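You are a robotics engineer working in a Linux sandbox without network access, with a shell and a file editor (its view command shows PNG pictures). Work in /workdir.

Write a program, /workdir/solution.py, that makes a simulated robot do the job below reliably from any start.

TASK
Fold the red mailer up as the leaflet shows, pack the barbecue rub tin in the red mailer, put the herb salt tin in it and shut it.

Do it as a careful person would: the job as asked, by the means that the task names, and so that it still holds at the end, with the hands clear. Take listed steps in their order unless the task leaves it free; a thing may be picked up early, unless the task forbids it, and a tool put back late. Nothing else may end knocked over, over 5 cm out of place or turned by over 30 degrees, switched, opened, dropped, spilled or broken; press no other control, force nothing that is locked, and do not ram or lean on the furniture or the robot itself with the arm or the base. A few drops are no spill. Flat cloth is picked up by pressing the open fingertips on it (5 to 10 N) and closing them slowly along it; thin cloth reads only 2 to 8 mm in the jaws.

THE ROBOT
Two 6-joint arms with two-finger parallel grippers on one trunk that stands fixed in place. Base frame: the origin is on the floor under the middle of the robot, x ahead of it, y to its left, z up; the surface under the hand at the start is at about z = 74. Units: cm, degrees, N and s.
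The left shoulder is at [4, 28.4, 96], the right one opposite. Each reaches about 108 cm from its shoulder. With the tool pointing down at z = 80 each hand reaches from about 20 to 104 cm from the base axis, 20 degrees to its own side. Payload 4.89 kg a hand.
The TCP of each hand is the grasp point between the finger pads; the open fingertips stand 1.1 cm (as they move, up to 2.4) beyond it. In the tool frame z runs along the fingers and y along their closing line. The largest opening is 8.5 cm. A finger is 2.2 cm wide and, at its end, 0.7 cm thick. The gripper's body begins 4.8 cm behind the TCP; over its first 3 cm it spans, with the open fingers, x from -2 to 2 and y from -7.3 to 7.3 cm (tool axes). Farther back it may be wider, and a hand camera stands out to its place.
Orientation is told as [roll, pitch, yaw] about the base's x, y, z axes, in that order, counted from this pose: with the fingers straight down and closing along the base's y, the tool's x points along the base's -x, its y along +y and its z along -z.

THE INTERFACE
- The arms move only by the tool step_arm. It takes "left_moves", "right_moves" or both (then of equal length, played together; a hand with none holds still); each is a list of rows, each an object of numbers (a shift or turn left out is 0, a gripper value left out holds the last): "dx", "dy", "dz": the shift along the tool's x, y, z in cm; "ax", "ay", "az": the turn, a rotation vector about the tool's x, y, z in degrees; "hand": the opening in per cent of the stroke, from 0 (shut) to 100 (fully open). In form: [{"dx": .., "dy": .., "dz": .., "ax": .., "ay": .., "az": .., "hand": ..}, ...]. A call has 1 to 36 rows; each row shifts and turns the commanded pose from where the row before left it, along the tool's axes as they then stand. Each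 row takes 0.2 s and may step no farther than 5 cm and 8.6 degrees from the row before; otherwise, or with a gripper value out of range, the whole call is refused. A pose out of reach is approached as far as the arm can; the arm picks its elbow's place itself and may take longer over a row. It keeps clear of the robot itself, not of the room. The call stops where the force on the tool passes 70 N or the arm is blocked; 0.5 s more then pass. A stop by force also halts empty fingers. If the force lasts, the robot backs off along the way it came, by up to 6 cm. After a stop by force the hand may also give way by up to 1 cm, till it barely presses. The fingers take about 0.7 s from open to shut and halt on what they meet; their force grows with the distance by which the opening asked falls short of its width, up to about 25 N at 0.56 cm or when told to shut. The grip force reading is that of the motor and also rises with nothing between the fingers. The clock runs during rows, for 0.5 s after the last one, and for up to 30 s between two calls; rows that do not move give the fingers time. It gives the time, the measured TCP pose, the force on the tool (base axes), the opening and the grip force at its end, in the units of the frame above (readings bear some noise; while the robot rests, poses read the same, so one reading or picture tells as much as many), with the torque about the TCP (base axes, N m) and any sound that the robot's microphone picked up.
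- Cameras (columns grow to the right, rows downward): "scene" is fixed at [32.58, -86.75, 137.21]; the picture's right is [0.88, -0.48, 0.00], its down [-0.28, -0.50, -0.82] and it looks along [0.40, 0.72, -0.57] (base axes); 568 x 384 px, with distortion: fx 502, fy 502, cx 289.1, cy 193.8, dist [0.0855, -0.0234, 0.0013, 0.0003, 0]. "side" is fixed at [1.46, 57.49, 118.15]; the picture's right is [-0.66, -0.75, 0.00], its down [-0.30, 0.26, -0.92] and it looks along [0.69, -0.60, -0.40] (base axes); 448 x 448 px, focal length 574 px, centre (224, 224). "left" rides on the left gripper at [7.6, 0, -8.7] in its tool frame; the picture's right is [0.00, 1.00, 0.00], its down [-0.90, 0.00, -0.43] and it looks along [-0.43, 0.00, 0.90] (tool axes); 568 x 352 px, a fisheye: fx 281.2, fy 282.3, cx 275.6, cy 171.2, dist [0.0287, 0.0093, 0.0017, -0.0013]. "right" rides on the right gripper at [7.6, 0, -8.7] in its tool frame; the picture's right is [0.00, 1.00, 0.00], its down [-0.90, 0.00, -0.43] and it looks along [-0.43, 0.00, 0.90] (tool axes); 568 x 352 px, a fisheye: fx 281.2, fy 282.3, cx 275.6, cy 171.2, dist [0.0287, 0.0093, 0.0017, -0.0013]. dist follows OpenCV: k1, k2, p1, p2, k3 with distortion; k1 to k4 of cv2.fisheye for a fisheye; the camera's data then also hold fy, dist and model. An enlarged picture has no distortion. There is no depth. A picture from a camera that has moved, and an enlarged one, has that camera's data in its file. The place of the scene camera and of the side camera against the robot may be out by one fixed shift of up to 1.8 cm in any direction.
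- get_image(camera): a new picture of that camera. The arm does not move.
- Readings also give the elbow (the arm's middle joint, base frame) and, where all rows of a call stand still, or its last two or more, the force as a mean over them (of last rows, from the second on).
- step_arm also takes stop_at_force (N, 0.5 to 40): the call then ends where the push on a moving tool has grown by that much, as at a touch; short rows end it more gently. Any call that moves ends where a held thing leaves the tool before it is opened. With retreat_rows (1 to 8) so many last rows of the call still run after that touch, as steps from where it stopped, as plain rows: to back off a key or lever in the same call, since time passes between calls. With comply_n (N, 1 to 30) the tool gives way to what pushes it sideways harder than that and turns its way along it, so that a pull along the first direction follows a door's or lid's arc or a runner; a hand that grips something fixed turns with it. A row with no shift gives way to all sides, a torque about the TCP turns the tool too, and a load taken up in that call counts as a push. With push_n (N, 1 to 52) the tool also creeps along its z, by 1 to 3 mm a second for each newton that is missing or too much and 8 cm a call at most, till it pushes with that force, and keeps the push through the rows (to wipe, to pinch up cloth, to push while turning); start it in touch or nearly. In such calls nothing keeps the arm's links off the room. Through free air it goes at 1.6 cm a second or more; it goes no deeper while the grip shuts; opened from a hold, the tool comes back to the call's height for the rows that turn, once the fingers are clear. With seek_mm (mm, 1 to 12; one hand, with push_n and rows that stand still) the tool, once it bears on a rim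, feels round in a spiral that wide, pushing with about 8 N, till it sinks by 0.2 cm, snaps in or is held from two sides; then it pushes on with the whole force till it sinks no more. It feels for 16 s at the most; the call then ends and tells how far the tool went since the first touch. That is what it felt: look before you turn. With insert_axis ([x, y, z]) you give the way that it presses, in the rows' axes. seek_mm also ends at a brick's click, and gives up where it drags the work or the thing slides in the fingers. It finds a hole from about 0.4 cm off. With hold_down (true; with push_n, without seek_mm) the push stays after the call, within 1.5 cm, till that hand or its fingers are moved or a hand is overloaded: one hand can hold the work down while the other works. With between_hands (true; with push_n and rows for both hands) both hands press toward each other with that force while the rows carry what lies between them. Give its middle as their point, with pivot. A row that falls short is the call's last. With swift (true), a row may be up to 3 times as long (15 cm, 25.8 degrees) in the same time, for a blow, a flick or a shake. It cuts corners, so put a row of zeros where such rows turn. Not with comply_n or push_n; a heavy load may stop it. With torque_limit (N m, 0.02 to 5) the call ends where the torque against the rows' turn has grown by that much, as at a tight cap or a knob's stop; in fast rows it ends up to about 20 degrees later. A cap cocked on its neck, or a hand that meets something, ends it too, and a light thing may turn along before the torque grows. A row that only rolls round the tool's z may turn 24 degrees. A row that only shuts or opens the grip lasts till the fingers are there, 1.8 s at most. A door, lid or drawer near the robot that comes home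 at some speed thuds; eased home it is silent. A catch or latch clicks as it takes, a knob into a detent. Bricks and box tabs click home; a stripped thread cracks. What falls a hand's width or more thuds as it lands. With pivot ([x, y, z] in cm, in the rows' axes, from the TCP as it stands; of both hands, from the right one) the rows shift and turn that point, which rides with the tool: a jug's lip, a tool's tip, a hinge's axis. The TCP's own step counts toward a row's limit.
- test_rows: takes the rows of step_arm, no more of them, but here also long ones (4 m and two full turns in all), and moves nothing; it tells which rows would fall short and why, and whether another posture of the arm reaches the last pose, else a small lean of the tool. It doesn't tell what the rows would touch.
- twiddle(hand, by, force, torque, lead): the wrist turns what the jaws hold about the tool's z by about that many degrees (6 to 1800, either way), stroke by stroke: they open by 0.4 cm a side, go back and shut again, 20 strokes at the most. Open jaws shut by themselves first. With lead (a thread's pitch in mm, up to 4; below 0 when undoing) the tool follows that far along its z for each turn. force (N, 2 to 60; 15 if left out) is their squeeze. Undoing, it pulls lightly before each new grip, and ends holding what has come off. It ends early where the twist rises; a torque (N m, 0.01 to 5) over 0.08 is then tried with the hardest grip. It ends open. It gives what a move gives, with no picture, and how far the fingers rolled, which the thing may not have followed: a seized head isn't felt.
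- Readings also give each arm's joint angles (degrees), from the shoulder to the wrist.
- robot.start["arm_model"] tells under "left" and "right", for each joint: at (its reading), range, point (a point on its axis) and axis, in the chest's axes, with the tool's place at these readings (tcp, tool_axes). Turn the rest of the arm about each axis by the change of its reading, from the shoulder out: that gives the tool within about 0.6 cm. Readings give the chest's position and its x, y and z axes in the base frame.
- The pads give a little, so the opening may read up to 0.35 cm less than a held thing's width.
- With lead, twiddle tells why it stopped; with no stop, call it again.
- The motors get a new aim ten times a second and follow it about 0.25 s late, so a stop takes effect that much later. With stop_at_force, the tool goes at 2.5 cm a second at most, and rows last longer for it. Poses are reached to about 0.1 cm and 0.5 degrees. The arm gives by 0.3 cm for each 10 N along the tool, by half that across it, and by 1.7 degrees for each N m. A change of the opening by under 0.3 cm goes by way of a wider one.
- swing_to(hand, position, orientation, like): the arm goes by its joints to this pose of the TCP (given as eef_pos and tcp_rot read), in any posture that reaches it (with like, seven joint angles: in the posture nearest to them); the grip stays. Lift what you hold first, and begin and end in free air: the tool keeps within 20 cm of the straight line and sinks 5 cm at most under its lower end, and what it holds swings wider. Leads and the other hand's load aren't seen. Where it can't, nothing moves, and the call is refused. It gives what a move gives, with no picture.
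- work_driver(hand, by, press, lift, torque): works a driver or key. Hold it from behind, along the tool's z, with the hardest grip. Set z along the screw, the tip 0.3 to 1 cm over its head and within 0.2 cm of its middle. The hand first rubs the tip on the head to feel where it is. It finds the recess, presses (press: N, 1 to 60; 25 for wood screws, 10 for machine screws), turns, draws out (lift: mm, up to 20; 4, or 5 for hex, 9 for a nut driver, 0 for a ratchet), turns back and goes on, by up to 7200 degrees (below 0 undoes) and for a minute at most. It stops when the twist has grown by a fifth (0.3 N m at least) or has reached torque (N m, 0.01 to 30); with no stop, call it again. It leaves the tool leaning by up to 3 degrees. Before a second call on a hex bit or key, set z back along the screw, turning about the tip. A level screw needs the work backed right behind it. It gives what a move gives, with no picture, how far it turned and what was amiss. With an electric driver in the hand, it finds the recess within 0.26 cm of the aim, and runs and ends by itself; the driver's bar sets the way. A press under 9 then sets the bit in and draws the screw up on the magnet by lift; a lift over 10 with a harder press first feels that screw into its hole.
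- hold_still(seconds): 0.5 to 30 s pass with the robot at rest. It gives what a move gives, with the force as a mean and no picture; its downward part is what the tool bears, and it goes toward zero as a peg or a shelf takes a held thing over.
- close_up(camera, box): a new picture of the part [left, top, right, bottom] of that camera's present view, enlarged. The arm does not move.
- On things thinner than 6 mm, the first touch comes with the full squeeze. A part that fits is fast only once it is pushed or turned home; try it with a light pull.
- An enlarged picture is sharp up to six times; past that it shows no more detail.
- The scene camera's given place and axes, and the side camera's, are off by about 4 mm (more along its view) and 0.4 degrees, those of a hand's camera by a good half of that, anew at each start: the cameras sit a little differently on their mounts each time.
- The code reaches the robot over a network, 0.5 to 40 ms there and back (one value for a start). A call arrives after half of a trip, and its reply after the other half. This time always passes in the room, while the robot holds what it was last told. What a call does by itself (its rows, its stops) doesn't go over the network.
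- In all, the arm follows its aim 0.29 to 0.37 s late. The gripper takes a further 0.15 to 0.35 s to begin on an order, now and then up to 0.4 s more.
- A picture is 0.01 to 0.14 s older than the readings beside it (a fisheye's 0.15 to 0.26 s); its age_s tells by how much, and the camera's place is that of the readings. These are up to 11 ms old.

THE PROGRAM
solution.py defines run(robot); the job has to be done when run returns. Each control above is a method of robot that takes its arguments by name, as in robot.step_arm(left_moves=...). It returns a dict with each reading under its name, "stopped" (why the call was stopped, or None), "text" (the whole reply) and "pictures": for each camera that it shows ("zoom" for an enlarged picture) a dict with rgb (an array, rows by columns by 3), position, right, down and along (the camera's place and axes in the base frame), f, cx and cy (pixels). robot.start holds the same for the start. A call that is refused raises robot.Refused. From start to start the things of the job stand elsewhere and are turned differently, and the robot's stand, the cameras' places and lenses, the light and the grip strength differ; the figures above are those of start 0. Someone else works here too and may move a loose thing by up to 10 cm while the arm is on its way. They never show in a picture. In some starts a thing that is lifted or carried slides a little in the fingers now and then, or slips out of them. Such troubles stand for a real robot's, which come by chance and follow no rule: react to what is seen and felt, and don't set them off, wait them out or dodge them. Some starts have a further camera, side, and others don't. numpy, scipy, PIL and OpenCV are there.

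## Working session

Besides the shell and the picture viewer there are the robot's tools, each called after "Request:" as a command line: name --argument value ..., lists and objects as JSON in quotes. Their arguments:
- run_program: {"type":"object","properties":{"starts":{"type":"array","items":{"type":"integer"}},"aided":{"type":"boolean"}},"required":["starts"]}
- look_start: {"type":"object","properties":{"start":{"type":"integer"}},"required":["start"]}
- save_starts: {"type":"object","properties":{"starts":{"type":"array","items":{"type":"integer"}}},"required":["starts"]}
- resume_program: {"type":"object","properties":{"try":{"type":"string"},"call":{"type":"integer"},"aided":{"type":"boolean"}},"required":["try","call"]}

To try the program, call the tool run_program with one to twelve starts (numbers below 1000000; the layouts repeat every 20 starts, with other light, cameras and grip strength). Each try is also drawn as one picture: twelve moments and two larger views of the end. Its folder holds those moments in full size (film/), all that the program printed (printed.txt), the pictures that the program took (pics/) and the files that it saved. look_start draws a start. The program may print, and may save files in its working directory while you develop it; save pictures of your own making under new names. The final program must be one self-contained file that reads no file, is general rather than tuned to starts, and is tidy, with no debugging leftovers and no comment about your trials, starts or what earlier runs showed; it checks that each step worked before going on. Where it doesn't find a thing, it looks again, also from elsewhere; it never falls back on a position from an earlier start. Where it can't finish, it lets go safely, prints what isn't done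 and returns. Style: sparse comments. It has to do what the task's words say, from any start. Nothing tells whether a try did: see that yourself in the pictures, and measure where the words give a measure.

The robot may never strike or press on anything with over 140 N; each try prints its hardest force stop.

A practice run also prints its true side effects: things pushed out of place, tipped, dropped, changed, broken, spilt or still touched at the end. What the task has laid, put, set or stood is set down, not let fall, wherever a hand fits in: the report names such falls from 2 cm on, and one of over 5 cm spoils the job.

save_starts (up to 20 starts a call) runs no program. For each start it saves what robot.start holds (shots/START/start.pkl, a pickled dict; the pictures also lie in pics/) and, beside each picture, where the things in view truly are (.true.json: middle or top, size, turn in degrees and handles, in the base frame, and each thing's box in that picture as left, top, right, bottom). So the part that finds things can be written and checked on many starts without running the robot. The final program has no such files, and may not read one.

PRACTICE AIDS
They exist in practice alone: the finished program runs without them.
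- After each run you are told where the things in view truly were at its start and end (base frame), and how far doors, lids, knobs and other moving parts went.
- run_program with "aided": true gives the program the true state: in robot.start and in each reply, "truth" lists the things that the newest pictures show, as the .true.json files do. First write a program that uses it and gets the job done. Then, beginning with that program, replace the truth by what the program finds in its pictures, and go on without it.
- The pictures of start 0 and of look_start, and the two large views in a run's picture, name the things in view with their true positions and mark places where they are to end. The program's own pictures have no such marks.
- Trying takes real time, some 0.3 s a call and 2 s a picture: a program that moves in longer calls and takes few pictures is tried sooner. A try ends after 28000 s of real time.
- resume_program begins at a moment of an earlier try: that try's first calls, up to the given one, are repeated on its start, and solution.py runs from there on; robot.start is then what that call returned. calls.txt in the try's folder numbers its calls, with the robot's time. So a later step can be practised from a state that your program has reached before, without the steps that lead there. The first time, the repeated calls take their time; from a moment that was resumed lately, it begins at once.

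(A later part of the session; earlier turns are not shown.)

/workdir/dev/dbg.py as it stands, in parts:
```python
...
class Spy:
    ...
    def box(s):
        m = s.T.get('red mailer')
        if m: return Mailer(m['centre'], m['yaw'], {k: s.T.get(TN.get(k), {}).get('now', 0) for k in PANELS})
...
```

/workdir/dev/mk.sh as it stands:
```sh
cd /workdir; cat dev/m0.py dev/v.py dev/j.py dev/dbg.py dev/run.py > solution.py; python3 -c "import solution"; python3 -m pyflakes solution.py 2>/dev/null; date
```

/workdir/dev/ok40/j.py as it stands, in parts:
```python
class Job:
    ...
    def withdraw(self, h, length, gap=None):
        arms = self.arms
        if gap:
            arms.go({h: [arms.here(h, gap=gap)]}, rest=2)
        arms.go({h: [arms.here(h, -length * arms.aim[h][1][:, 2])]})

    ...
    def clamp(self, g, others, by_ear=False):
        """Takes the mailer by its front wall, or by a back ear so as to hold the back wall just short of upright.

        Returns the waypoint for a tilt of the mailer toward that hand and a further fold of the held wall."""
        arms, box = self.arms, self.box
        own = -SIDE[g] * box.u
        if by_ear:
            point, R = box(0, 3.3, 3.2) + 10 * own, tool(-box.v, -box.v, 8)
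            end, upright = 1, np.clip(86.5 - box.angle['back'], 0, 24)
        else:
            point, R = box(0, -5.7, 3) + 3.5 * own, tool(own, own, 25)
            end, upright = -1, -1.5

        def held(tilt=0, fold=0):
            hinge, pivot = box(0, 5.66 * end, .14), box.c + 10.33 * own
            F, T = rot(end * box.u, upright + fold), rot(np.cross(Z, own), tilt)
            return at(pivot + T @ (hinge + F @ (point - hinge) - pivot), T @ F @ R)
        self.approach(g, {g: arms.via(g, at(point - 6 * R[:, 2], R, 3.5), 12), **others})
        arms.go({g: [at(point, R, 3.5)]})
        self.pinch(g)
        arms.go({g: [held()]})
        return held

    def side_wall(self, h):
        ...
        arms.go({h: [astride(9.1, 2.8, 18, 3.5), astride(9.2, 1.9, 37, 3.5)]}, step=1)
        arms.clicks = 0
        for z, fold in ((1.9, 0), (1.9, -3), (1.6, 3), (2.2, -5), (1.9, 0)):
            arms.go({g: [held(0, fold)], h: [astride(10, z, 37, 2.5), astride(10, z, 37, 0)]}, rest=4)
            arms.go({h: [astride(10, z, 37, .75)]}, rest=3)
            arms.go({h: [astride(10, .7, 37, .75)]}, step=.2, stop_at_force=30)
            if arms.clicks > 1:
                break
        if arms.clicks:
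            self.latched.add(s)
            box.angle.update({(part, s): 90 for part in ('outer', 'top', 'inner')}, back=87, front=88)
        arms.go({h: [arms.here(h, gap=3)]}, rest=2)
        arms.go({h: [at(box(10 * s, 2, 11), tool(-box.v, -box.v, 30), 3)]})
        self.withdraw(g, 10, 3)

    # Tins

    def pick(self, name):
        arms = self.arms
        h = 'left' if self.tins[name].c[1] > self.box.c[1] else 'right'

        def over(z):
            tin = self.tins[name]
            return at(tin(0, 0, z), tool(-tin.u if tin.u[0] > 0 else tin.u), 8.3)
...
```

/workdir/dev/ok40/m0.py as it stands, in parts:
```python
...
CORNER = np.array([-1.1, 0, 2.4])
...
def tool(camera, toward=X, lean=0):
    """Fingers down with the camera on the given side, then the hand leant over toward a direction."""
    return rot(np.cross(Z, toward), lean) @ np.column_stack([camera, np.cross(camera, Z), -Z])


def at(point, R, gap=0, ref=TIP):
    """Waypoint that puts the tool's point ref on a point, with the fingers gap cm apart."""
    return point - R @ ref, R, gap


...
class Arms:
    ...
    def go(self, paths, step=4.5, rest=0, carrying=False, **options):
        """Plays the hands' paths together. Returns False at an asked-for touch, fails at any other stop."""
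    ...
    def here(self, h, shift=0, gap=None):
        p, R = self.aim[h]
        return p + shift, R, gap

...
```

```bash
cd /workdir; python3 - <<'E'
p='dev/j.py'; s=open(p).read()
s=s.replace("np.clip(86.5 - box.angle['back'], 0, 24)","np.clip(86.5 - box.angle['back'], 0, 12)")
old=s[s.index("        if arms.clicks:\n"):s.index("        self.withdraw(g, 10, 3)\n\n    # Tins")]
new='''        arms.go({h: [arms.here(h, gap=3)]}, rest=2)
        arms.go({h: [astride(10, 9, 30, 3)]})
        if arms.clicks:
            self.latched.add(s)
            box.angle.update({(part, s): 90 for part in ('outer', 'top', 'inner')}, back=87, front=88)
            # The tabs click just short of their seat, so the wall is pressed home from above.
            seat = lambda z: at(box(9.8 * s, 0, z), tool(-box.v, -box.v, 20), 0, CORNER * (-1, 1, 1))
            arms.go({h: [seat(9)]}, rest=3)
            arms.go({h: [seat(7.2)]})
            arms.go({h: [seat(5.7)]}, step=.3, stop_at_force=22)
            arms.go({h: [seat(10)]})
'''
s=s.replace(old,new)
open(p,'w').write(s)
E
python3 - <<'E'
import sys; sys.path.insert(0,'/workdir/dev')
exec(open('/workdir/dev/m0.py').read())
R=tool(X,X,20)
for c in (CORNER, CORNER*(-1,1,1)): print(c, R@c)
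E
sed -n '/def side_wall/,/# Tins/p' dev/j.py | tail -26; sh dev/mk.sh; cd /tmp/mock; timeout 500 python3 /workdir/dev/mock.py 31.5 10 | tail -3
```

```text
[-1.1  0.   2.4] [-1.85451023  0.         -1.87904013]
[1.1 0.  2.4] [ 0.21281354  0.         -2.63148445]
            arms.go({h: [sweep(u, z, 50, 8.5) for u, z in ((21, 1.2), (14, 1.3), (11.6, 3.2), (10.6, 4.3))]}, step=2)
        box.angle.update({('outer', s): 50, ('top', s): 45, ('inner', s): 55})
        arms.go({h: [sweep(10.6, 4.3, lean, 5.5) for lean in (50, 41, 33, 25, 16, 8, 0)]}, step=1)
        arms.go({h: [astride(8.8, 3.8, 0, 5.5), astride(9, 3.6, 0, 3.5)]}, rest=2)
        arms.go({h: [astride(9.1, 2.8, 18, 3.5), astride(9.2, 1.9, 37, 3.5)]}, step=1)
        arms.clicks = 0
        for z, fold in ((1.9, 0), (1.9, -3), (1.6, 3), (2.2, -5), (1.9, 0)):
            arms.go({g: [held(0, fold)], h: [astride(10, z, 37, 2.5), astride(10, z, 37, 0)]}, rest=4)
            arms.go({h: [astride(10, z, 37, .75)]}, rest=3)
            arms.go({h: [astride(10, .7, 37, .75)]}, step=.2, stop_at_force=30)
            if arms.clicks > 1:
                break
        arms.go({h: [arms.here(h, gap=3)]}, rest=2)
        arms.go({h: [astride(10, 9, 30, 3)]})
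        if arms.clicks:
            self.latched.add(s)
            box.angle.update({(part, s): 90 for part in ('outer', 'top', 'inner')}, back=87, front=88)
            # The tabs click just short of their seat, so the wall is pressed home from above.
            seat = lambda z: at(box(9.8 * s, 0, z), tool(-box.v, -box.v, 20), 0, CORNER * (-1, 1, 1))
            arms.go({h: [seat(9)]}, rest=3)
            arms.go({h: [seat(7.2)]})
            arms.go({h: [seat(5.7)]}, step=.3, stop_at_force=22)
            arms.go({h: [seat(10)]})
        self.withdraw(g, 10, 3)

    # Tins
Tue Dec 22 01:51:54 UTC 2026
Both tins are packed and the mailer is shut.
528.2 228 70
```

```bash
cd /workdir; python3 - <<'E'
p='dev/j.py'; s=open(p).read()
s=s.replace("arms.go({h: [astride(10, 9, 30, 3)]})","arms.go({h: [at(box(10 * s, 2, 11), tool(-box.v, -box.v, 30), 3)]})")
open(p,'w').write(s)
E
sh dev/mk.sh
```

```text
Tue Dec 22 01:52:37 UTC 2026
```

Request:
run_program --starts '[24,35,25,38,37,29]' --aided true

```text
start 24: the program ran to its end; ended at 678 s after 311 calls; force stops 0; side effects: none; picture: runs/041_start24/film.png
truly, at the start (base frame, cm): red mailer middle [72.6, -1.7, 74.1], turned -47.0 degrees; barbecue rub tin middle [68.1, 34.1, 74.9], turned -90.0 degrees; red mailer inside top [72.9, -1.5, 74.3], turned -47.0 degrees; herb salt tin middle [72.5, -29.4, 74.9], turned -92.0 degrees; red mailer left back ear middle [70.4, 13.3, 74.1], turned to 0.0 degrees (shut 90.0, open 0.0); red mailer left lid wing middle [77.5, 18.6, 74.1], turned to 0.0 degrees (shut 90.0, open 0.0); red mailer left inner wall middle [58.6, 13.1, 74.1], turned to 0.0 degrees (shut 90.0, open 0.0); red mailer left wall top middle [61.0, 10.6, 74.1],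 turned to 0.0 degrees (shut 90.0, open 0.0); red mailer left outer wall middle [63.4, 8.1, 74.1], turned to -0.0 degrees (shut 90.0, open 0.0); red mailer back wall middle [79.0, 4.3, 74.1], turned to -0.0 degrees (shut 90.0, open 0.0); red mailer lid middle [85.3, 10.2, 74.1], turned to -0.0 degrees (shut 90.0, open 0.0); red mailer left front ear middle [57.7, 1.4, 74.1], turned to -0.0 degrees (shut 90.0, open 0.0); red mailer tuck flap middle [91.4, 15.9, 74.1], turned to -0.0 degrees (shut 90.0, open 0.0); red mailer front wall middle [66.2, -7.8, 74.1], turned to 0.0 degrees (shut 90.0, open 0.0); red mailer right front ear middle [74.9, -16.8, 74.1], turned to -0.0 degrees (shut 90.0, open 0.0); red mailer right lid wing middle [93.2, 1.8, 74.1], turned to 0.0 degrees (shut 90.0, open 0.0)
truly, at the end (base frame, cm): red mailer middle [62.9, -0.3, 74.1], turned -88.0 degrees; barbecue rub tin middle [62.7, 5.3, 75.2], turned -178.0 degrees; red mailer inside top [63.3, -0.3, 74.3], turned -88.0 degrees; herb salt tin middle [62.6, -2.9, 75.2], turned -179.0 degrees; red mailer right wall top middle [63.1, -10.3, 80.5], turned to 88.5 degrees (shut 90.0, open 0.0); red mailer left wall top middle [62.6, 9.7, 80.5], turned to 88.6 degrees (shut 90.0, open 0.0); red mailer right lid wing middle [63.1, -9.6, 78.0], turned to 89.0 degrees (shut 90.0, open 0.0); red mailer left lid wing middle [62.6, 8.9, 78.0], turned to 89.0 degrees (shut 90.0, open 0.0); red mailer right outer wall middle [63.2, -10.7, 77.3], turned to 89.6 degrees (shut 90.0, open 0.0); red mailer right back ear middle [66.2, -10.2, 77.1], turned to 89.5 degrees (shut 90.0, open 0.0); red mailer right inner wall middle [63.1, -10.0, 77.4], turned to 90.9 degrees (shut 90.0, open 0.0); red mailer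 left outer wall middle [62.6, 10.0, 77.3], turned to 89.6 degrees (shut 90.0, open 0.0); red mailer left back ear middle [65.7, 9.8, 77.1], turned to 89.5 degrees (shut 90.0, open 0.0); red mailer left inner wall middle [62.6, 9.3, 77.4], turned to 90.8 degrees (shut 90.0, open 0.0); red mailer right front ear middle [59.9, -10.4, 77.2], turned to 89.5 degrees (shut 90.0, open 0.0); red mailer left front ear middle [59.4, 9.6, 77.2], turned to 89.5 degrees (shut 90.0, open 0.0)
truly, parts that move: red mailer left back ear turns from 90 (shut) to 0 (open) degrees: 0 at the start, -20.6 to 151.7 on the way, 89.5 at the end; red mailer left lid wing turns from 90 (shut) to 0 (open) degrees: 0 at the start, -0.4 to 146 on the way, 89 at the end; red mailer left inner wall turns from 90 (shut) to 0 (open) degrees: 0 at the start, 0 to 106.5 on the way, 90.8 at the end; red mailer left wall top turns from 90 (shut) to 0 (open) degrees: 0 at the start, 0 to 99.5 on the way, 88.6 at the end; red mailer left outer wall turns from 90 (shut) to 0 (open) degrees: -0 at the start, -0.1 to 90.4 on the way, 89.6 at the end; red mailer back wall turns from 90 (shut) to 0 (open) degrees: -0 at the start, -0 to 143.9 on the way, 91.2 at the end; red mailer lid turns from 90 (shut) to 0 (open) degrees: -0 at the start, -48.4 to 89.6 on the way, 89.6 at the end; red mailer left front ear turns from 90 (shut) to 0 (open) degrees: -0 at the start, -38.7 to 152.3 on the way, 89.5 at the end
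Both tins are packed and the mailer is shut.

start 35: the program ran to its end; ended at 680 s after 320 calls; force stops 0; side effects: none; picture: runs/041_start35/film.png
truly, at the start (base frame, cm): red mailer middle [57.6, 13.2, 74.1], turned -52.0 degrees; barbecue rub tin middle [72.4, 50.3, 74.9], turned 1.0 degrees; red mailer inside top [57.9, 13.5, 74.3], turned -52.0 degrees; herb salt tin middle [66.0, -36.6, 74.9], turned -179.0 degrees; red mailer left lid wing middle [64.2, 33.1, 74.1], turned to 0.0 degrees (shut 90.0, open 0.0); red mailer right front ear middle [58.5, -1.9, 74.1], turned to -0.0 degrees (shut 90.0, open 0.0); red mailer left back ear middle [56.7, 28.4, 74.1], turned to 0.0 degrees (shut 90.0, open 0.0); red mailer left outer wall middle [49.2, 23.8, 74.1], turned to -0.0 degrees (shut 90.0, open 0.0); red mailer left wall top middle [47.1, 26.6, 74.1], turned to 0.0 degrees (shut 90.0, open 0.0); red mailer lid middle [71.3, 24.0, 74.1], turned to -0.0 degrees (shut 90.0, open 0.0); red mailer left inner wall middle [45.0, 29.3, 74.1], turned to 0.0 degrees (shut 90.0, open 0.0); red mailer right inner wall middle [70.2, -2.8, 74.1], turned to 0.0 degrees (shut 90.0, open 0.0); red mailer back wall middle [64.5, 18.7, 74.1], turned to -0.0 degrees (shut 90.0, open 0.0); red mailer right wall top middle [68.1, -0.1, 74.1], turned to 0.0 degrees (shut 90.0, open 0.0); red mailer right outer wall middle [65.9, 2.6, 74.1], turned to -0.0 degrees (shut 90.0, open 0.0); red mailer tuck flap middle [77.8, 29.1, 74.1], turned to -0.0 degrees (shut 90.0, open 0.0)
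truly, at the end (base frame, cm): red mailer middle [56.2, -1.9, 74.1], turned -93.0 degrees; barbecue rub tin middle [56.2, 3.5, 75.2], turned -3.0 degrees; red mailer inside top [56.6, -1.9, 74.3], turned -93.0 degrees; herb salt tin middle [55.7, -4.4, 75.2], turned 177.0 degrees; red mailer left wall top middle [56.7, 8.1, 80.5], turned to 83.6 degrees (shut 90.0, open 0.0); red mailer right wall top middle [55.7, -11.9, 80.5], turned to 84.0 degrees (shut 90.0, open 0.0); red mailer left lid wing middle [56.7, 7.3, 78.1], turned to 89.0 degrees (shut 90.0, open 0.0); red mailer right lid wing middle [55.8, -11.1, 78.1], turned to 89.4 degrees (shut 90.0, open 0.0); red mailer left outer wall middle [56.7, 8.5, 77.3], turned to 89.6 degrees (shut 90.0, open 0.0); red mailer left inner wall middle [56.7, 7.7, 77.4], turned to 95.7 degrees (shut 90.0, open 0.0); red mailer left back ear middle [59.8, 8.0, 77.1], turned to 89.5 degrees (shut 90.0, open 0.0); red mailer right outer wall middle [55.7, -12.2, 77.3], turned to 89.6 degrees (shut 90.0, open 0.0); red mailer right back ear middle [58.8, -12.0, 77.1], turned to 89.5 degrees (shut 90.0, open 0.0); red mailer right inner wall middle [55.8, -11.5, 77.4], turned to 95.3 degrees (shut 90.0, open 0.0); red mailer left front ear middle [53.5, 8.3, 77.2], turned to 89.5 degrees (shut 90.0, open 0.0); red mailer right front ear middle [52.5, -11.7, 77.2], turned to 89.5 degrees (shut 90.0, open 0.0)
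truly, parts that move: red mailer left lid wing turns from 90 (shut) to 0 (open) degrees: 0 at the start, 0 to 145.5 on the way, 89 at the end; red mailer right front ear turns from 90 (shut) to 0 (open) degrees: -0 at the start, -60.2 to 152.8 on the way, 89.5 at the end; red mailer left back ear turns from 90 (shut) to 0 (open) degrees: 0 at the start, -2.1 to 151.2 on the way, 89.5 at the end; red mailer left outer wall turns from 90 (shut) to 0 (open) degrees: -0 at the start, -0.1 to 90.4 on the way, 89.6 at the end; red mailer left wall top turns from 90 (shut) to 0 (open) degrees: 0 at the start, -0.1 to 98.4 on the way, 83.6 at the end; red mailer lid turns from 90 (shut) to 0 (open) degrees: -0 at the start, -44.8 to 89.4 on the way, 89.4 at the end; red mailer left inner wall turns from 90 (shut) to 0 (open) degrees: 0 at the start, 0 to 107.6 on the way, 95.7 at the end; red mailer right inner wall turns from 90 (shut) to 0 (open) degrees: 0 at the start, 0 to 110.4 on the way, 95.3 at the end
Both tins are packed and the mailer is shut.

start 25: the program ran to its end; ended at 661 s after 323 calls; force stops 0; side effects: none; picture: runs/041_start25/film.png
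truly, at the start (base frame, cm): red mailer middle [71.4, 11.7, 74.1], turned 177.0 degrees; barbecue rub tin middle [66.3, 34.4, 74.9], turned -145.0 degrees; red mailer inside top [71.4, 11.3, 74.3], turned 177.0 degrees; herb salt tin middle [78.6, -31.4, 74.9], turned -69.0 degrees; red mailer right lid wing middle [58.9, -5.1, 74.1], turned to 0.0 degrees (shut 90.0, open 0.0); pusher middle [75.5, 70.0, 78.0], turned -96.0 degrees; red mailer tuck flap middle [70.0, -14.0, 74.1], turned to -0.0 degrees (shut 90.0, open 0.0); red mailer right back ear middle [58.4, 3.7, 74.1], turned to 0.0 degrees (shut 90.0, open 0.0); red mailer front wall middle [71.9, 20.5, 74.1], turned to 0.0 degrees (shut 90.0, open 0.0); red mailer lid middle [70.4, -5.7, 74.1], turned to -0.0 degrees (shut 90.0, open 0.0); red mailer right front ear middle [59.4, 21.0, 74.1], turned to -0.0 degrees (shut 90.0, open 0.0); red mailer back wall middle [70.9, 2.9, 74.1], turned to -0.0 degrees (shut 90.0, open 0.0); red mailer left front ear middle [84.4, 19.7, 74.1], turned to -0.0 degrees (shut 90.0, open 0.0); red mailer right outer wall middle [57.9, 12.5, 74.1], turned to -0.0 degrees (shut 90.0, open 0.0); red mailer right wall top middle [54.4, 12.6, 74.1], turned to 0.0 degrees (shut 90.0, open 0.0); red mailer right inner wall middle [51.0, 12.8, 74.1], turned to 0.0 degrees (shut 90.0, open 0.0)
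truly, at the end (base frame, cm): red mailer middle [57.8, 0.2, 74.1], turned -93.0 degrees; barbecue rub tin middle [58.4, 5.5, 75.2], turned 178.0 degrees; red mailer inside top [58.2, 0.1, 74.3], turned -93.0 degrees; herb salt tin middle [57.8, -2.7, 75.2], turned -3.0 degrees; red mailer left wall top middle [58.3, 10.2, 80.5], turned to 88.7 degrees (shut 90.0, open 0.0); red mailer right wall top middle [57.3, -9.8, 80.5], turned to 83.0 degrees (shut 90.0, open 0.0); red mailer left lid wing middle [58.3, 9.4, 78.0], turned to 89.0 degrees (shut 90.0, open 0.0); red mailer left outer wall middle [58.3, 10.5, 77.3], turned to 89.6 degrees (shut 90.0, open 0.0); red mailer left inner wall middle [58.3, 9.8, 77.4], turned to 90.7 degrees (shut 90.0, open 0.0); red mailer right lid wing middle [57.3, -9.1, 78.0], turned to 89.1 degrees (shut 90.0, open 0.0); red mailer left back ear middle [61.4, 10.0, 77.1], turned to 89.5 degrees (shut 90.0, open 0.0); red mailer right back ear middle [60.3, -10.0, 77.1], turned to 89.5 degrees (shut 90.0, open 0.0); red mailer right outer wall middle [57.2, -10.2, 77.3], turned to 89.6 degrees (shut 90.0, open 0.0); red mailer left front ear middle [55.1, 10.3, 77.3], turned to 89.5 degrees (shut 90.0, open 0.0); red mailer right inner wall middle [57.3, -9.5, 77.4], turned to 96.3 degrees (shut 90.0, open 0.0); red mailer right front ear middle [54.0, -9.7, 77.3], turned to 89.5 degrees (shut 90.0, open 0.0)
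truly, parts that move: red mailer right lid wing turns from 90 (shut) to 0 (open) degrees: 0 at the start, -0.2 to 150.4 on the way, 89.1 at the end; red mailer tuck flap turns from 90 (shut) to 0 (open) degrees: -0 at the start, -39.5 to 108.4 on the way, 90 at the end; red mailer right back ear turns from 90 (shut) to 0 (open) degrees: 0 at the start, -12.1 to 151.3 on the way, 89.5 at the end; red mailer front wall turns from 90 (shut) to 0 (open) degrees: 0 at the start, 0 to 152.7 on the way, 87.9 at the end; red mailer lid turns from 90 (shut) to 0 (open) degrees: -0 at the start, -44.1 to 89.6 on the way, 89.6 at the end; red mailer right front ear turns from 90 (shut) to 0 (open) degrees: -0 at the start, -50.7 to 152.4 on the way, 89.5 at the end; red mailer back wall turns from 90 (shut) to 0 (open) degrees: -0 at the start, -0.1 to 140.8 on the way, 91.2 at the end; red mailer left front ear turns from 90 (shut) to 0 (open) degrees: -0 at the start, -50.7 to 152.3 on the way, 89.5 at the end
Both tins are packed and the mailer is shut.

start 38: the program ran to its end; ended at 626 s after 296 calls; force stops 0; side effects: none; picture: runs/041_start38/film.png
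truly, at the start (base frame, cm): red mailer middle [62.6, 5.1, 74.1], turned 158.0 degrees; barbecue rub tin middle [60.4, 24.0, 74.9], turned 8.0 degrees; red mailer inside top [62.4, 4.7, 74.3], turned 158.0 degrees; herb salt tin middle [49.2, -45.3, 74.9], turned 98.0 degrees; red mailer tuck flap middle [52.8, -18.7, 74.1], turned to -0.0 degrees (shut 90.0, open 0.0); red mailer lid middle [55.9, -11.0, 74.1], turned to -0.0 degrees (shut 90.0, open 0.0); red mailer left lid wing middle [66.6, -15.4, 74.1], turned to 0.0 degrees (shut 90.0, open 0.0); red mailer right lid wing middle [45.3, -6.7, 74.1], turned to 0.0 degrees (shut 90.0, open 0.0); red mailer right front ear middle [54.3, 17.9, 74.1], turned to -0.0 degrees (shut 90.0, open 0.0); red mailer back wall middle [59.2, -3.1, 74.1], turned to -0.0 degrees (shut 90.0, open 0.0); red mailer right outer wall middle [50.1, 10.2, 74.1], turned to -0.0 degrees (shut 90.0, open 0.0); red mailer right wall top middle [46.9, 11.6, 74.1], turned to 0.0 degrees (shut 90.0, open 0.0); red mailer right inner wall middle [43.7, 12.9, 74.1], turned to 0.0 degrees (shut 90.0, open 0.0); red mailer front wall middle [65.9, 13.2, 74.1], turned to 0.0 degrees (shut 90.0, open 0.0); red mailer left back ear middle [70.8, -7.7, 74.1], turned to 0.0 degrees (shut 90.0, open 0.0); red mailer right back ear middle [47.7, 1.8, 74.1], turned to 0.0 degrees (shut 90.0, open 0.0)
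truly, at the end (base frame, cm): red mailer middle [57.6, -0.1, 74.1], turned -93.0 degrees; barbecue rub tin middle [57.7, 5.4, 75.2], turned -2.0 degrees; red mailer inside top [58.0, -0.1, 74.3], turned -93.0 degrees; herb salt tin middle [57.4, -2.7, 75.2], turned 177.0 degrees; red mailer left wall top middle [58.1, 10.0, 80.5], turned to 90.1 degrees (shut 90.0, open 0.0); red mailer right wall top middle [57.1, -10.1, 80.5], turned to 88.0 degrees (shut 90.0, open 0.0); red mailer left lid wing middle [58.1, 9.2, 78.0], turned to 89.0 degrees (shut 90.0, open 0.0); red mailer right lid wing middle [57.1, -9.3, 78.0], turned to 89.0 degrees (shut 90.0, open 0.0); red mailer left outer wall middle [58.1, 10.3, 77.3], turned to 89.6 degrees (shut 90.0, open 0.0); red mailer left inner wall middle [58.0, 9.6, 77.4], turned to 89.2 degrees (shut 90.0, open 0.0); red mailer left back ear middle [61.1, 9.8, 77.1], turned to 89.5 degrees (shut 90.0, open 0.0); red mailer right back ear middle [60.1, -10.2, 77.1], turned to 89.5 degrees (shut 90.0, open 0.0); red mailer right outer wall middle [57.0, -10.4, 77.3], turned to 89.6 degrees (shut 90.0, open 0.0); red mailer right inner wall middle [57.1, -9.7, 77.4], turned to 91.4 degrees (shut 90.0, open 0.0); red mailer left front ear middle [54.9, 10.1, 77.2], turned to 89.5 degrees (shut 90.0, open 0.0); red mailer right front ear middle [53.9, -9.9, 77.2], turned to 89.5 degrees (shut 90.0, open 0.0)
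truly, parts that move: red mailer tuck flap turns from 90 (shut) to 0 (open) degrees: -0 at the start, -27.3 to 116.9 on the way, 89.2 at the end; red mailer lid turns from 90 (shut) to 0 (open) degrees: -0 at the start, -47.5 to 90.4 on the way, 90.4 at the end; red mailer left lid wing turns from 90 (shut) to 0 (open) degrees: 0 at the start, 0 to 145.2 on the way, 89 at the end; red mailer right lid wing turns from 90 (shut) to 0 (open) degrees: 0 at the start, -0.4 to 148 on the way, 89 at the end; red mailer right front ear turns from 90 (shut) to 0 (open) degrees: -0 at the start, -46.5 to 152 on the way, 89.5 at the end; red mailer back wall turns from 90 (shut) to 0 (open) degrees: -0 at the start, -0 to 143.1 on the way, 91.2 at the end; red mailer right outer wall turns from 90 (shut) to 0 (open) degrees: -0 at the start, -0.1 to 90.4 on the way, 89.6 at the end; red mailer right wall top turns from 90 (shut) to 0 (open) degrees: 0 at the start, 0 to 99.2 on the way, 88 at the end
Both tins are packed and the mailer is shut.

start 37: the program ran to its end; ended at 691 s after 319 calls; force stops 0; side effects: none; picture: runs/041_start37/film.png
truly, at the start (base frame, cm): red mailer middle [55.4, -6.5, 74.1], turned -77.0 degrees; barbecue rub tin middle [55.9, 35.3, 74.9], turned 57.0 degrees; red mailer inside top [55.8, -6.4, 74.3], turned -77.0 degrees; herb salt tin middle [46.2, -33.1, 74.9], turned -4.0 degrees; red mailer right inner wall middle [60.1, -26.4, 74.1], turned to 0.0 degrees (shut 90.0, open 0.0); red mailer right wall top middle [59.3, -23.1, 74.1], turned to 0.0 degrees (shut 90.0, open 0.0); red mailer right outer wall middle [58.5, -19.7, 74.1], turned to -0.0 degrees (shut 90.0, open 0.0); red mailer right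 back ear middle [66.7, -16.7, 74.1], turned to 0.0 degrees (shut 90.0, open 0.0); red mailer right front ear middle [49.8, -20.7, 74.1], turned to -0.0 degrees (shut 90.0, open 0.0); red mailer right lid wing middle [75.1, -13.8, 74.1], turned to 0.0 degrees (shut 90.0, open 0.0); red mailer left inner wall middle [50.8, 13.3, 74.1], turned to 0.0 degrees (shut 90.0, open 0.0); red mailer left wall top middle [51.6, 10.0, 74.1], turned to 0.0 degrees (shut 90.0, open 0.0); red mailer left back ear middle [61.0, 7.6, 74.1], turned to 0.0 degrees (shut 90.0, open 0.0); red mailer back wall middle [64.0, -4.5, 74.1], turned to -0.0 degrees (shut 90.0, open 0.0); red mailer left outer wall middle [52.4, 6.6, 74.1], turned to -0.0 degrees (shut 90.0, open 0.0); red mailer front wall middle [46.9, -8.5, 74.1], turned to 0.0 degrees (shut 90.0, open 0.0)
truly, at the end (base frame, cm): red mailer middle [56.5, -0.6, 74.1], turned -91.0 degrees; barbecue rub tin middle [56.6, 4.8, 75.2], turned 0.0 degrees; red mailer inside top [56.9, -0.6, 74.3], turned -91.0 degrees; herb salt tin middle [56.2, -3.3, 75.2], turned -1.0 degrees; red mailer left wall top middle [56.6, 9.4, 80.5], turned to 87.8 degrees (shut 90.0, open 0.0); red mailer right wall top middle [56.3, -10.6, 80.5], turned to 86.4 degrees (shut 90.0, open 0.0); red mailer left lid wing middle [56.7, 8.7, 78.0], turned to 89.0 degrees (shut 90.0, open 0.0); red mailer left outer wall middle [56.7, 9.8, 77.3], turned to 89.6 degrees (shut 90.0, open 0.0); red mailer right lid wing middle [56.3, -9.8, 78.0], turned to 89.0 degrees (shut 90.0, open 0.0); red mailer left inner wall middle [56.6, 9.1, 77.4], turned to 91.5 degrees (shut 90.0, open 0.0); red mailer left back ear middle [59.7, 9.4, 77.1], turned to 89.5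 degrees (shut 90.0, open 0.0); red mailer right outer wall middle [56.3, -10.9, 77.3], turned to 89.6 degrees (shut 90.0, open 0.0); red mailer right back ear middle [59.3, -10.7, 77.1], turned to 89.5 degrees (shut 90.0, open 0.0); red mailer right inner wall middle [56.3, -10.2, 77.4], turned to 93.0 degrees (shut 90.0, open 0.0); red mailer left front ear middle [53.4, 9.5, 77.2], turned to 89.5 degrees (shut 90.0, open 0.0); red mailer right front ear middle [53.0, -10.5, 77.2], turned to 89.5 degrees (shut 90.0, open 0.0)
truly, parts that move: red mailer right inner wall turns from 90 (shut) to 0 (open) degrees: 0 at the start, 0 to 110 on the way, 93 at the end; red mailer right wall top turns from 90 (shut) to 0 (open) degrees: 0 at the start, 0 to 99.5 on the way, 86.4 at the end; red mailer right outer wall turns from 90 (shut) to 0 (open) degrees: -0 at the start, -0.1 to 90.4 on the way, 89.6 at the end; red mailer right back ear turns from 90 (shut) to 0 (open) degrees: 0 at the start, -14.9 to 151.5 on the way, 89.5 at the end; red mailer right front ear turns from 90 (shut) to 0 (open) degrees: -0 at the start, -48.4 to 152.6 on the way, 89.5 at the end; red mailer right lid wing turns from 90 (shut) to 0 (open) degrees: 0 at the start, -0.3 to 149.3 on the way, 89 at the end; red mailer left inner wall turns from 90 (shut) to 0 (open) degrees: 0 at the start, 0 to 109.2 on the way, 91.5 at the end; red mailer left wall top turns from 90 (shut) to 0 (open) degrees: 0 at the start, -0.4 to 99.5 on the way, 87.8 at the end
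Both tins are packed and the mailer is shut.

start 29: the program ran to its end; ended at 655 s after 310 calls; force stops 0; side effects: none; picture: runs/041_start29/film.png
truly, at the start (base frame, cm): red mailer middle [60.4, -10.9, 74.1], turned -93.0 degrees; barbecue rub tin middle [74.8, 23.6, 74.9], turned 151.0 degrees; red mailer inside top [60.8, -10.9, 74.3], turned -93.0 degrees; herb salt tin middle [79.5, -33.0, 74.9], turned -151.0 degrees; red mailer right inner wall middle [59.3, -31.3, 74.1], turned to 0.0 degrees (shut 90.0, open 0.0); red mailer right wall top middle [59.5, -27.9, 74.1], turned to 0.0 degrees (shut 90.0, open 0.0); red mailer right outer wall middle [59.7, -24.4, 74.1], turned to -0.0 degrees (shut 90.0, open 0.0); red mailer right back ear middle [68.4, -23.8, 74.1], turned to 0.0 degrees (shut 90.0, open 0.0); red mailer right front ear middle [51.1, -22.9, 74.1], turned to -0.0 degrees (shut 90.0, open 0.0); red mailer left inner wall middle [61.5, 9.5, 74.1], turned to 0.0 degrees (shut 90.0, open 0.0); red mailer left wall top middle [61.3, 6.1, 74.1], turned to 0.0 degrees (shut 90.0, open 0.0); red mailer left front ear middle [52.4, 2.0, 74.1], turned to -0.0 degrees (shut 90.0, open 0.0); red mailer left outer wall middle [61.1, 2.6, 74.1], turned to -0.0 degrees (shut 90.0, open 0.0); red mailer right lid wing middle [77.2, -23.3, 74.1], turned to 0.0 degrees (shut 90.0, open 0.0); red mailer left back ear middle [69.7, 1.1, 74.1], turned to 0.0 degrees (shut 90.0, open 0.0); red mailer back wall middle [69.2, -11.4, 74.1], turned to -0.0 degrees (shut 90.0, open 0.0)
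truly, at the end (base frame, cm): red mailer middle [60.7, 0.5, 74.1], turned -91.0 degrees; barbecue rub tin middle [61.4, 6.1, 75.2], turned -179.0 degrees; red mailer inside top [61.1, 0.5, 74.3], turned -91.0 degrees; herb salt tin middle [61.1, -2.3, 75.2], turned -180.0 degrees; red mailer left wall top middle [60.8, 10.5, 80.5], turned to 87.7 degrees (shut 90.0, open 0.0); red mailer right wall top middle [60.5, -9.5, 80.5], turned to 85.7 degrees (shut 90.0, open 0.0); red mailer left lid wing middle [60.8, 9.7, 78.1], turned to 89.0 degrees (shut 90.0, open 0.0); red mailer left outer wall middle [60.8, 10.9, 77.3], turned to 89.6 degrees (shut 90.0, open 0.0); red mailer right lid wing middle [60.5, -8.7, 78.1], turned to 89.0 degrees (shut 90.0, open 0.0); red mailer left back ear middle [63.8, 10.5, 77.1], turned to 89.5 degrees (shut 90.0, open 0.0); red mailer left inner wall middle [60.8, 10.1, 77.4], turned to 91.6 degrees (shut 90.0, open 0.0); red mailer right outer wall middle [60.5, -9.9, 77.3], turned to 89.6 degrees (shut 90.0, open 0.0); red mailer right back ear middle [63.6, -9.5, 77.1], turned to 89.5 degrees (shut 90.0, open 0.0); red mailer right inner wall middle [60.5, -9.1, 77.4], turned to 93.6 degrees (shut 90.0, open 0.0); red mailer left front ear middle [57.6, 10.6, 77.2], turned to 89.5 degrees (shut 90.0, open 0.0); red mailer right front ear middle [57.3, -9.5, 77.2], turned to 89.5 degrees (shut 90.0, open 0.0)
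truly, parts that move: red mailer right inner wall turns from 90 (shut) to 0 (open) degrees: 0 at the start, 0 to 108.9 on the way, 93.6 at the end; red mailer right wall top turns from 90 (shut) to 0 (open) degrees: 0 at the start, 0 to 99.5 on the way, 85.7 at the end; red mailer right outer wall turns from 90 (shut) to 0 (open) degrees: -0 at the start, -0.1 to 90.4 on the way, 89.6 at the end; red mailer right back ear turns from 90 (shut) to 0 (open) degrees: 0 at the start, -7.3 to 151.8 on the way, 89.5 at the end; red mailer right front ear turns from 90 (shut) to 0 (open) degrees: -0 at the start, -44.5 to 152.1 on the way, 89.5 at the end; red mailer left inner wall turns from 90 (shut) to 0 (open) degrees: 0 at the start, -0.1 to 108.8 on the way, 91.6 at the end; red mailer left wall top turns from 90 (shut) to 0 (open) degrees: 0 at the start, 0 to 99.3 on the way, 87.7 at the end; red mailer left front ear turns from 90 (shut) to 0 (open) degrees: -0 at the start, -44.5 to 152.6 on the way, 89.5 at the end
Both tins are packed and the mailer is shut.
```

```bash
cd /workdir; mkdir -p dev/ok41; cp dev/m0.py dev/v.py dev/j.py dev/ok41/; sh dev/sum.sh runs/041_* | cut -c1-170; L=$(grep -n "seat(5.7)" solution.py | cut -d: -f1); grep -h "side_wall:$L" runs/041_*/log.txt | cut -c1-150; for d in runs/041_*; do echo -n "${d#runs/} "; grep -B1 "lock the left" $d/log.txt | head -1 | grep -oE " (f|b|l|t)=[-0-9]+\([-0-9]+\)" | tr -d '\n'; echo -n " | held: "; awk '/lock the left/{f=1} f{print} /side_wall:74[78]/{if(f)exit}' $d/log.txt | grep -v '^#' | grep -oE " b=[-0-9.]+" | tr -d '\n'; echo; done; grep -h "most\|hardest" runs/04*/printed.txt | head
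```

```text
== runs/041_start24
      2 ## lay the blank out
      1   ! 302 stopped in row 6 (right hand): the held thing left the tool; the commanded pose is now the measured one
max mis 0.017
== runs/041_start25
      1 ## FAILED Failed('no card between the fingers')
      1   ! 78 stopped in row 2 (left hand): the held thing left the tool; the commanded pose is now the measured one
      1 ## raise the back wall
      1   ! 313 stopped in row 2 (right hand): the held thing left the tool; the commanded pose is now the measured one
max mis 0.014
== runs/041_start29
      2 ## lay the blank out
max mis 0.022
== runs/041_start35
      2 ## lay the blank out
      1   ! 311 stopped in row 6 (right hand): the held thing left the tool; the commanded pose is now the measured one
max mis 0.048
== runs/041_start37
      3 ## lay the blank out
      1   ! 310 stopped in row 6 (right hand): the held thing left the tool; the commanded pose is now the measured one
max mis 0.034
== runs/041_start38
      2 ## lay the blank out
      1   ! 287 stopped in row 6 (right hand): the held thing left the tool; the commanded pose is now the measured one
max mis 0.025
 180 407s side_wall:765<act:1070  Lt=88.4 Li=92.0 l0.00[-4  0 18] r0.29
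 207 456s side_wall:765<act:1070  Rt=88.5 Ri=91.9 l0.26[ 0 -1  4] r0.00[-2  1 18]
 192 400s side_wall:765<act:1070 (58.1, -0.1, -91.0) Lt=89.1 Li=91.4 l0.00[-6 -1 20] r0.26[2 0 4]
 219 446s side_wall:765<act:1070  Rt=82.8 l0.26[1 0 3] r0.00[-5 -1 20]
 180 390s side_wall:765<act:1070 (58.1, 0.1, -91.0) Lt=87.9 Li=92.5 l0.00[-4  0 17] r0.27
 207 437s side_wall:765<act:1070 (58.0, 0.4, -90.0) Ro=90.4 l0.28 r0.00[-5  0 19]
 189 407s side_wall:765<act:1070  Lt=83.3 Li=96.0 l0.01[-2  0 14] r0.27
 216 453s side_wall:765<act:1070  Rt=83.5 Ri=95.9 l0.27 r0.00[-1  0 17]
 188 417s side_wall:765<act:1070  Lt=88.4 Li=92.0 l0.00[-4  0 18] r0.25
 215 464s side_wall:765<act:1070  Rt=86.6 Ri=93.6 l0.29 r0.00[-3  0 18]
 165 358s side_wall:765<act:1070  Lt=91.3 Li=89.1 l0.00[ 0  0 18] r0.29
 192 404s side_wall:765<act:1070 (57.4, -0.1, -92.0) Rt=88.9 Ri=91.5 l0.27 r0.00[-3 -1 19]
041_start24  f=92(88) b=78(80) l=-23(-26) t=-0(2) | held:  b=87.5
041_start25  f=93(88) b=74(77) l=-18(-24) t=-3(2) | held:  b=88.9
041_start29  f=92(88) b=73(76) l=-23(-26) t=-2(-0) | held:  b=75.7 b=86.9
041_start35  f=92(88) b=70(74) l=-19(-24) t=-0(2) | held:  b=85.3
041_start37  f=94(88) b=76(78) l=-21(-26) t=-6(3) | held:  b=88.5
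041_start38  f=92(88) b=79(79) l=-26(-26) t=3(2) | held:  b=86.2
```

```bash
cd /workdir; grep -B16 -A16 "FAILED" runs/041_start25/log.txt | cut -c1-190; grep -E " look " runs/041_start35/log.txt runs/041_start37/log.txt | awk '{for(i=1;i<NF;i++) if($i=="mis" && $(i+1)>.02) print}' | cut -c1-330; cat dev/ov.py
```

```text
 62 110s views_from:432<look:470   l0.00 r0.01
# 64 look 1.7s mis 0.002 [61.44  5.84] 177.6 err [-0.26 -0.26] -0.4 f=93(90) b=8(0) l=-13(-0) t=19(0) Lfe=-28(-26) Rfe=-24(-26)
## raise the back wall
 65 117s approach:494<hold:502   l0.00 r0.01
# 66 moved? False 1.12 0.011
 67 119s hold:503<back_wall:654   l0.00 r0.01
 68 120s hold:504<back_wall:654   l0.00 r0.01
 69 121s hold:505<back_wall:654   l0.00[-7  2 26] r0.01
# 69 pry mis 0.027 [61.44  5.84] 177.6 err [-0.26 -0.26] -0.4 f=93(90) b=8(-0) l=-13(0) t=19(0) Lfe=-28(-26) Rfe=-24(-26)
 70 124s approach:494<hold:502 (61.7, 6.2, 178.0)  l0.00 r0.01
# 71 moved? False 0.62 0.063
 72 125s hold:503<back_wall:657   l0.00 r0.01
 73 126s hold:504<back_wall:657   l0.00 r0.01
 74 128s hold:505<back_wall:657   l0.00[-9  1 30] r0.01
 75 133s lift_lid:639<back_wall:659   l0.00[-7  0 30] r3.48
 76 135s pinch:508<lift_lid:640   l0.00[-8  2 30] r0.01
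## FAILED Failed('no card between the fingers')
 77 137s withdraw:518<back_off:525   l1.66[-4  1 27] r0.01
 78 138s withdraw:519<back_off:525   l1.35 r0.01
  ! 78 stopped in row 2 (left hand): the held thing left the tool; the commanded pose is now the measured one
 79 139s withdraw:519<back_off:525   l1.45 r0.01
 80 142s withdraw:518<back_off:525   l1.45 r1.50
 81 143s withdraw:519<back_off:525   l1.40 r1.50
 82 147s views_from:432<look:470   l0.02 r0.00
# 84 look 0.9s mis 0.002 [61.56  5.84] 177.8 err [-0.14 -0.36] -0.2 f=92(90) b=8(-0) l=-12(0) t=14(-0) Lfe=-28(-26) Rfe=-24(-26)
## raise the back wall
 85 153s approach:494<hold:502   l0.02 r0.00
# 86 moved? False 1.25 0.017
 87 154s hold:503<back_wall:654   l0.02 r0.00
 88 156s hold:504<back_wall:654   l0.02 r0.00
 89 157s hold:505<back_wall:654   l0.02[-7  2 26] r0.00
 90 158s pry:591<pry:1062   l0.02[-7  1 26] r0.00
 91 159s pry:592<pry:1062   l0.02[-6  2 26] r0.00
runs/041_start35/log.txt:# 277 look 4.4s mis 0.048 [56.25 -1.56] -92.6 err [-0.45 -0.16] -0.6 f=93(89) b=78(91) l=-1(-20) t=-7(-3) Lfe=90(90) Lbe=94(90) Lw=87(86) Lo=91(90) Lt=90(84) Li=90(96) Rfe=90(90) Rbe=92(90) Ro=91(90) Rt=90(84) Ri=90(95)
runs/041_start35/log.txt:# 294 look 3.3s mis 0.038 [55.75 -1.88] -92.6 err [-0.45 -0.18] 0.4 f=93(89) b=78(91) l=-0(-20) t=-30(-22) Lfe=90(90) Lbe=94(90) Lw=87(86) Lo=91(90) Lt=90(84) Li=90(96) Rfe=90(90) Rbe=92(90) Rw=87(90) Ro=91(90) Rt=90(84) Ri=90(95)
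runs/041_start37/log.txt:# 221 look 4.0s mis 0.023 [56.38 -0.75] -89.8 err [-0.02 -0.25] 0.2 f=90(88) b=87(88) l=-21(-25) t=-0(2) Lfe=90(90) Lbe=96(90) Lo=91(90) Lt=90(88) Li=90(92) Rfe=90(90) Rbe=90(90) Ro=88(90) Rt=90(86) Ri=90(93)
runs/041_start37/log.txt:# 242 look 1.6s mis 0.026 [56.38 -0.75] -90.2 err [-0.02 -0.25] -0.2 f=91(88) b=87(88) l=-21(-25) t=-0(2) Lfe=90(90) Lbe=96(90) Lo=91(90) Lt=90(88) Li=90(92) Rfe=90(90) Rbe=90(90) Ro=88(90) Rt=90(86) Ri=90(93)
runs/041_start37/log.txt:# 259 look 2.5s mis 0.028 [56.25 -0.75] -90.0 err [-0.15 -0.25] 0.0 f=93(88) b=87(88) l=-22(-25) t=1(2) Lfe=90(90) Lbe=96(90) Lo=91(90) Lt=90(88) Li=90(92) Rfe=90(90) Rbe=90(90) Ro=88(90) Rt=90(86) Ri=90(93)
runs/041_start37/log.txt:# 276 look 4.6s mis 0.033 [56.06 -0.81] -90.8 err [-0.14 -0.21] -0.8 f=93(89) b=87(91) l=-12(-20) t=-11(-7) Lfe=90(90) Lbe=96(90) Lw=87(88) Lo=91(90) Lt=90(88) Li=90(92) Rfe=90(90) Rbe=90(90) Ro=88(90) Rt=90(86) Ri=90(93)
runs/041_start37/log.txt:# 293 look 3.0s mis 0.034 [55.94 -0.94] -91.1 err [-0.06 -0.24] -0.1 f=94(89) b=87(91) l=-12(-19) t=-15(-7) Lfe=90(90) Lbe=96(90) Lw=87(88) Lo=91(90) Lt=90(88) Li=90(92) Rfe=90(90) Rbe=90(90) Rw=82(88) Ro=88(90) Rt=90(86) Ri=90(93)
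import sys, pickle
sys.path.insert(0, '/workdir')
from solution import *
from PIL import Image
def load(run, n):
    d = pickle.load(open(f'/workdir/runs/{run}/v{n:03d}.pkl', 'rb'))
    v = View(dict(d['p'], rgb=np.array(Image.open(f'/workdir/runs/{run}/v{n:03d}.png').convert('RGB'))))
    mk = lambda b: b and Mailer(b['c'], b['yaw'], b['angle'])
    v.truth, v.est, v.d = mk(d['truth']), mk(d['est']), d
    return v
def draw(v, box, ev=False):
    im = np.ascontiguousarray(v.picture['rgb'])
    if ev: im = np.uint8(np.dstack([v.red, v.pale, v.pale]) * 200)
    im = cv2.resize(im, None, fx=1.25, fy=1.25)
    if box:
        for p in box.polygons()[1::2]: cv2.polylines(im, [np.int32((v.project(p) + .1) * 1.25 * 16)], True, (0, 255, 0), 1, cv2.LINE_AA, 4)
    return im
def sheet(ims):
    ims = ims + [0 * ims[0]] * (len(ims) % 2)
    Image.fromarray(np.vstack([np.hstack(ims[i:i + 2]) for i in range(0, len(ims), 2)])).save('/workdir/pics/m.png')
if __name__ == '__main__':
    vs = [load(sys.argv[1], int(n)) for n in sys.argv[2:]]
    sheet([i for v in vs for i in (draw(v, None), draw(v, v.truth, True))])
```

```bash
cd /workdir; python3 dev/ov.py 041_start35 276 277
```

```text
(no output)
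```

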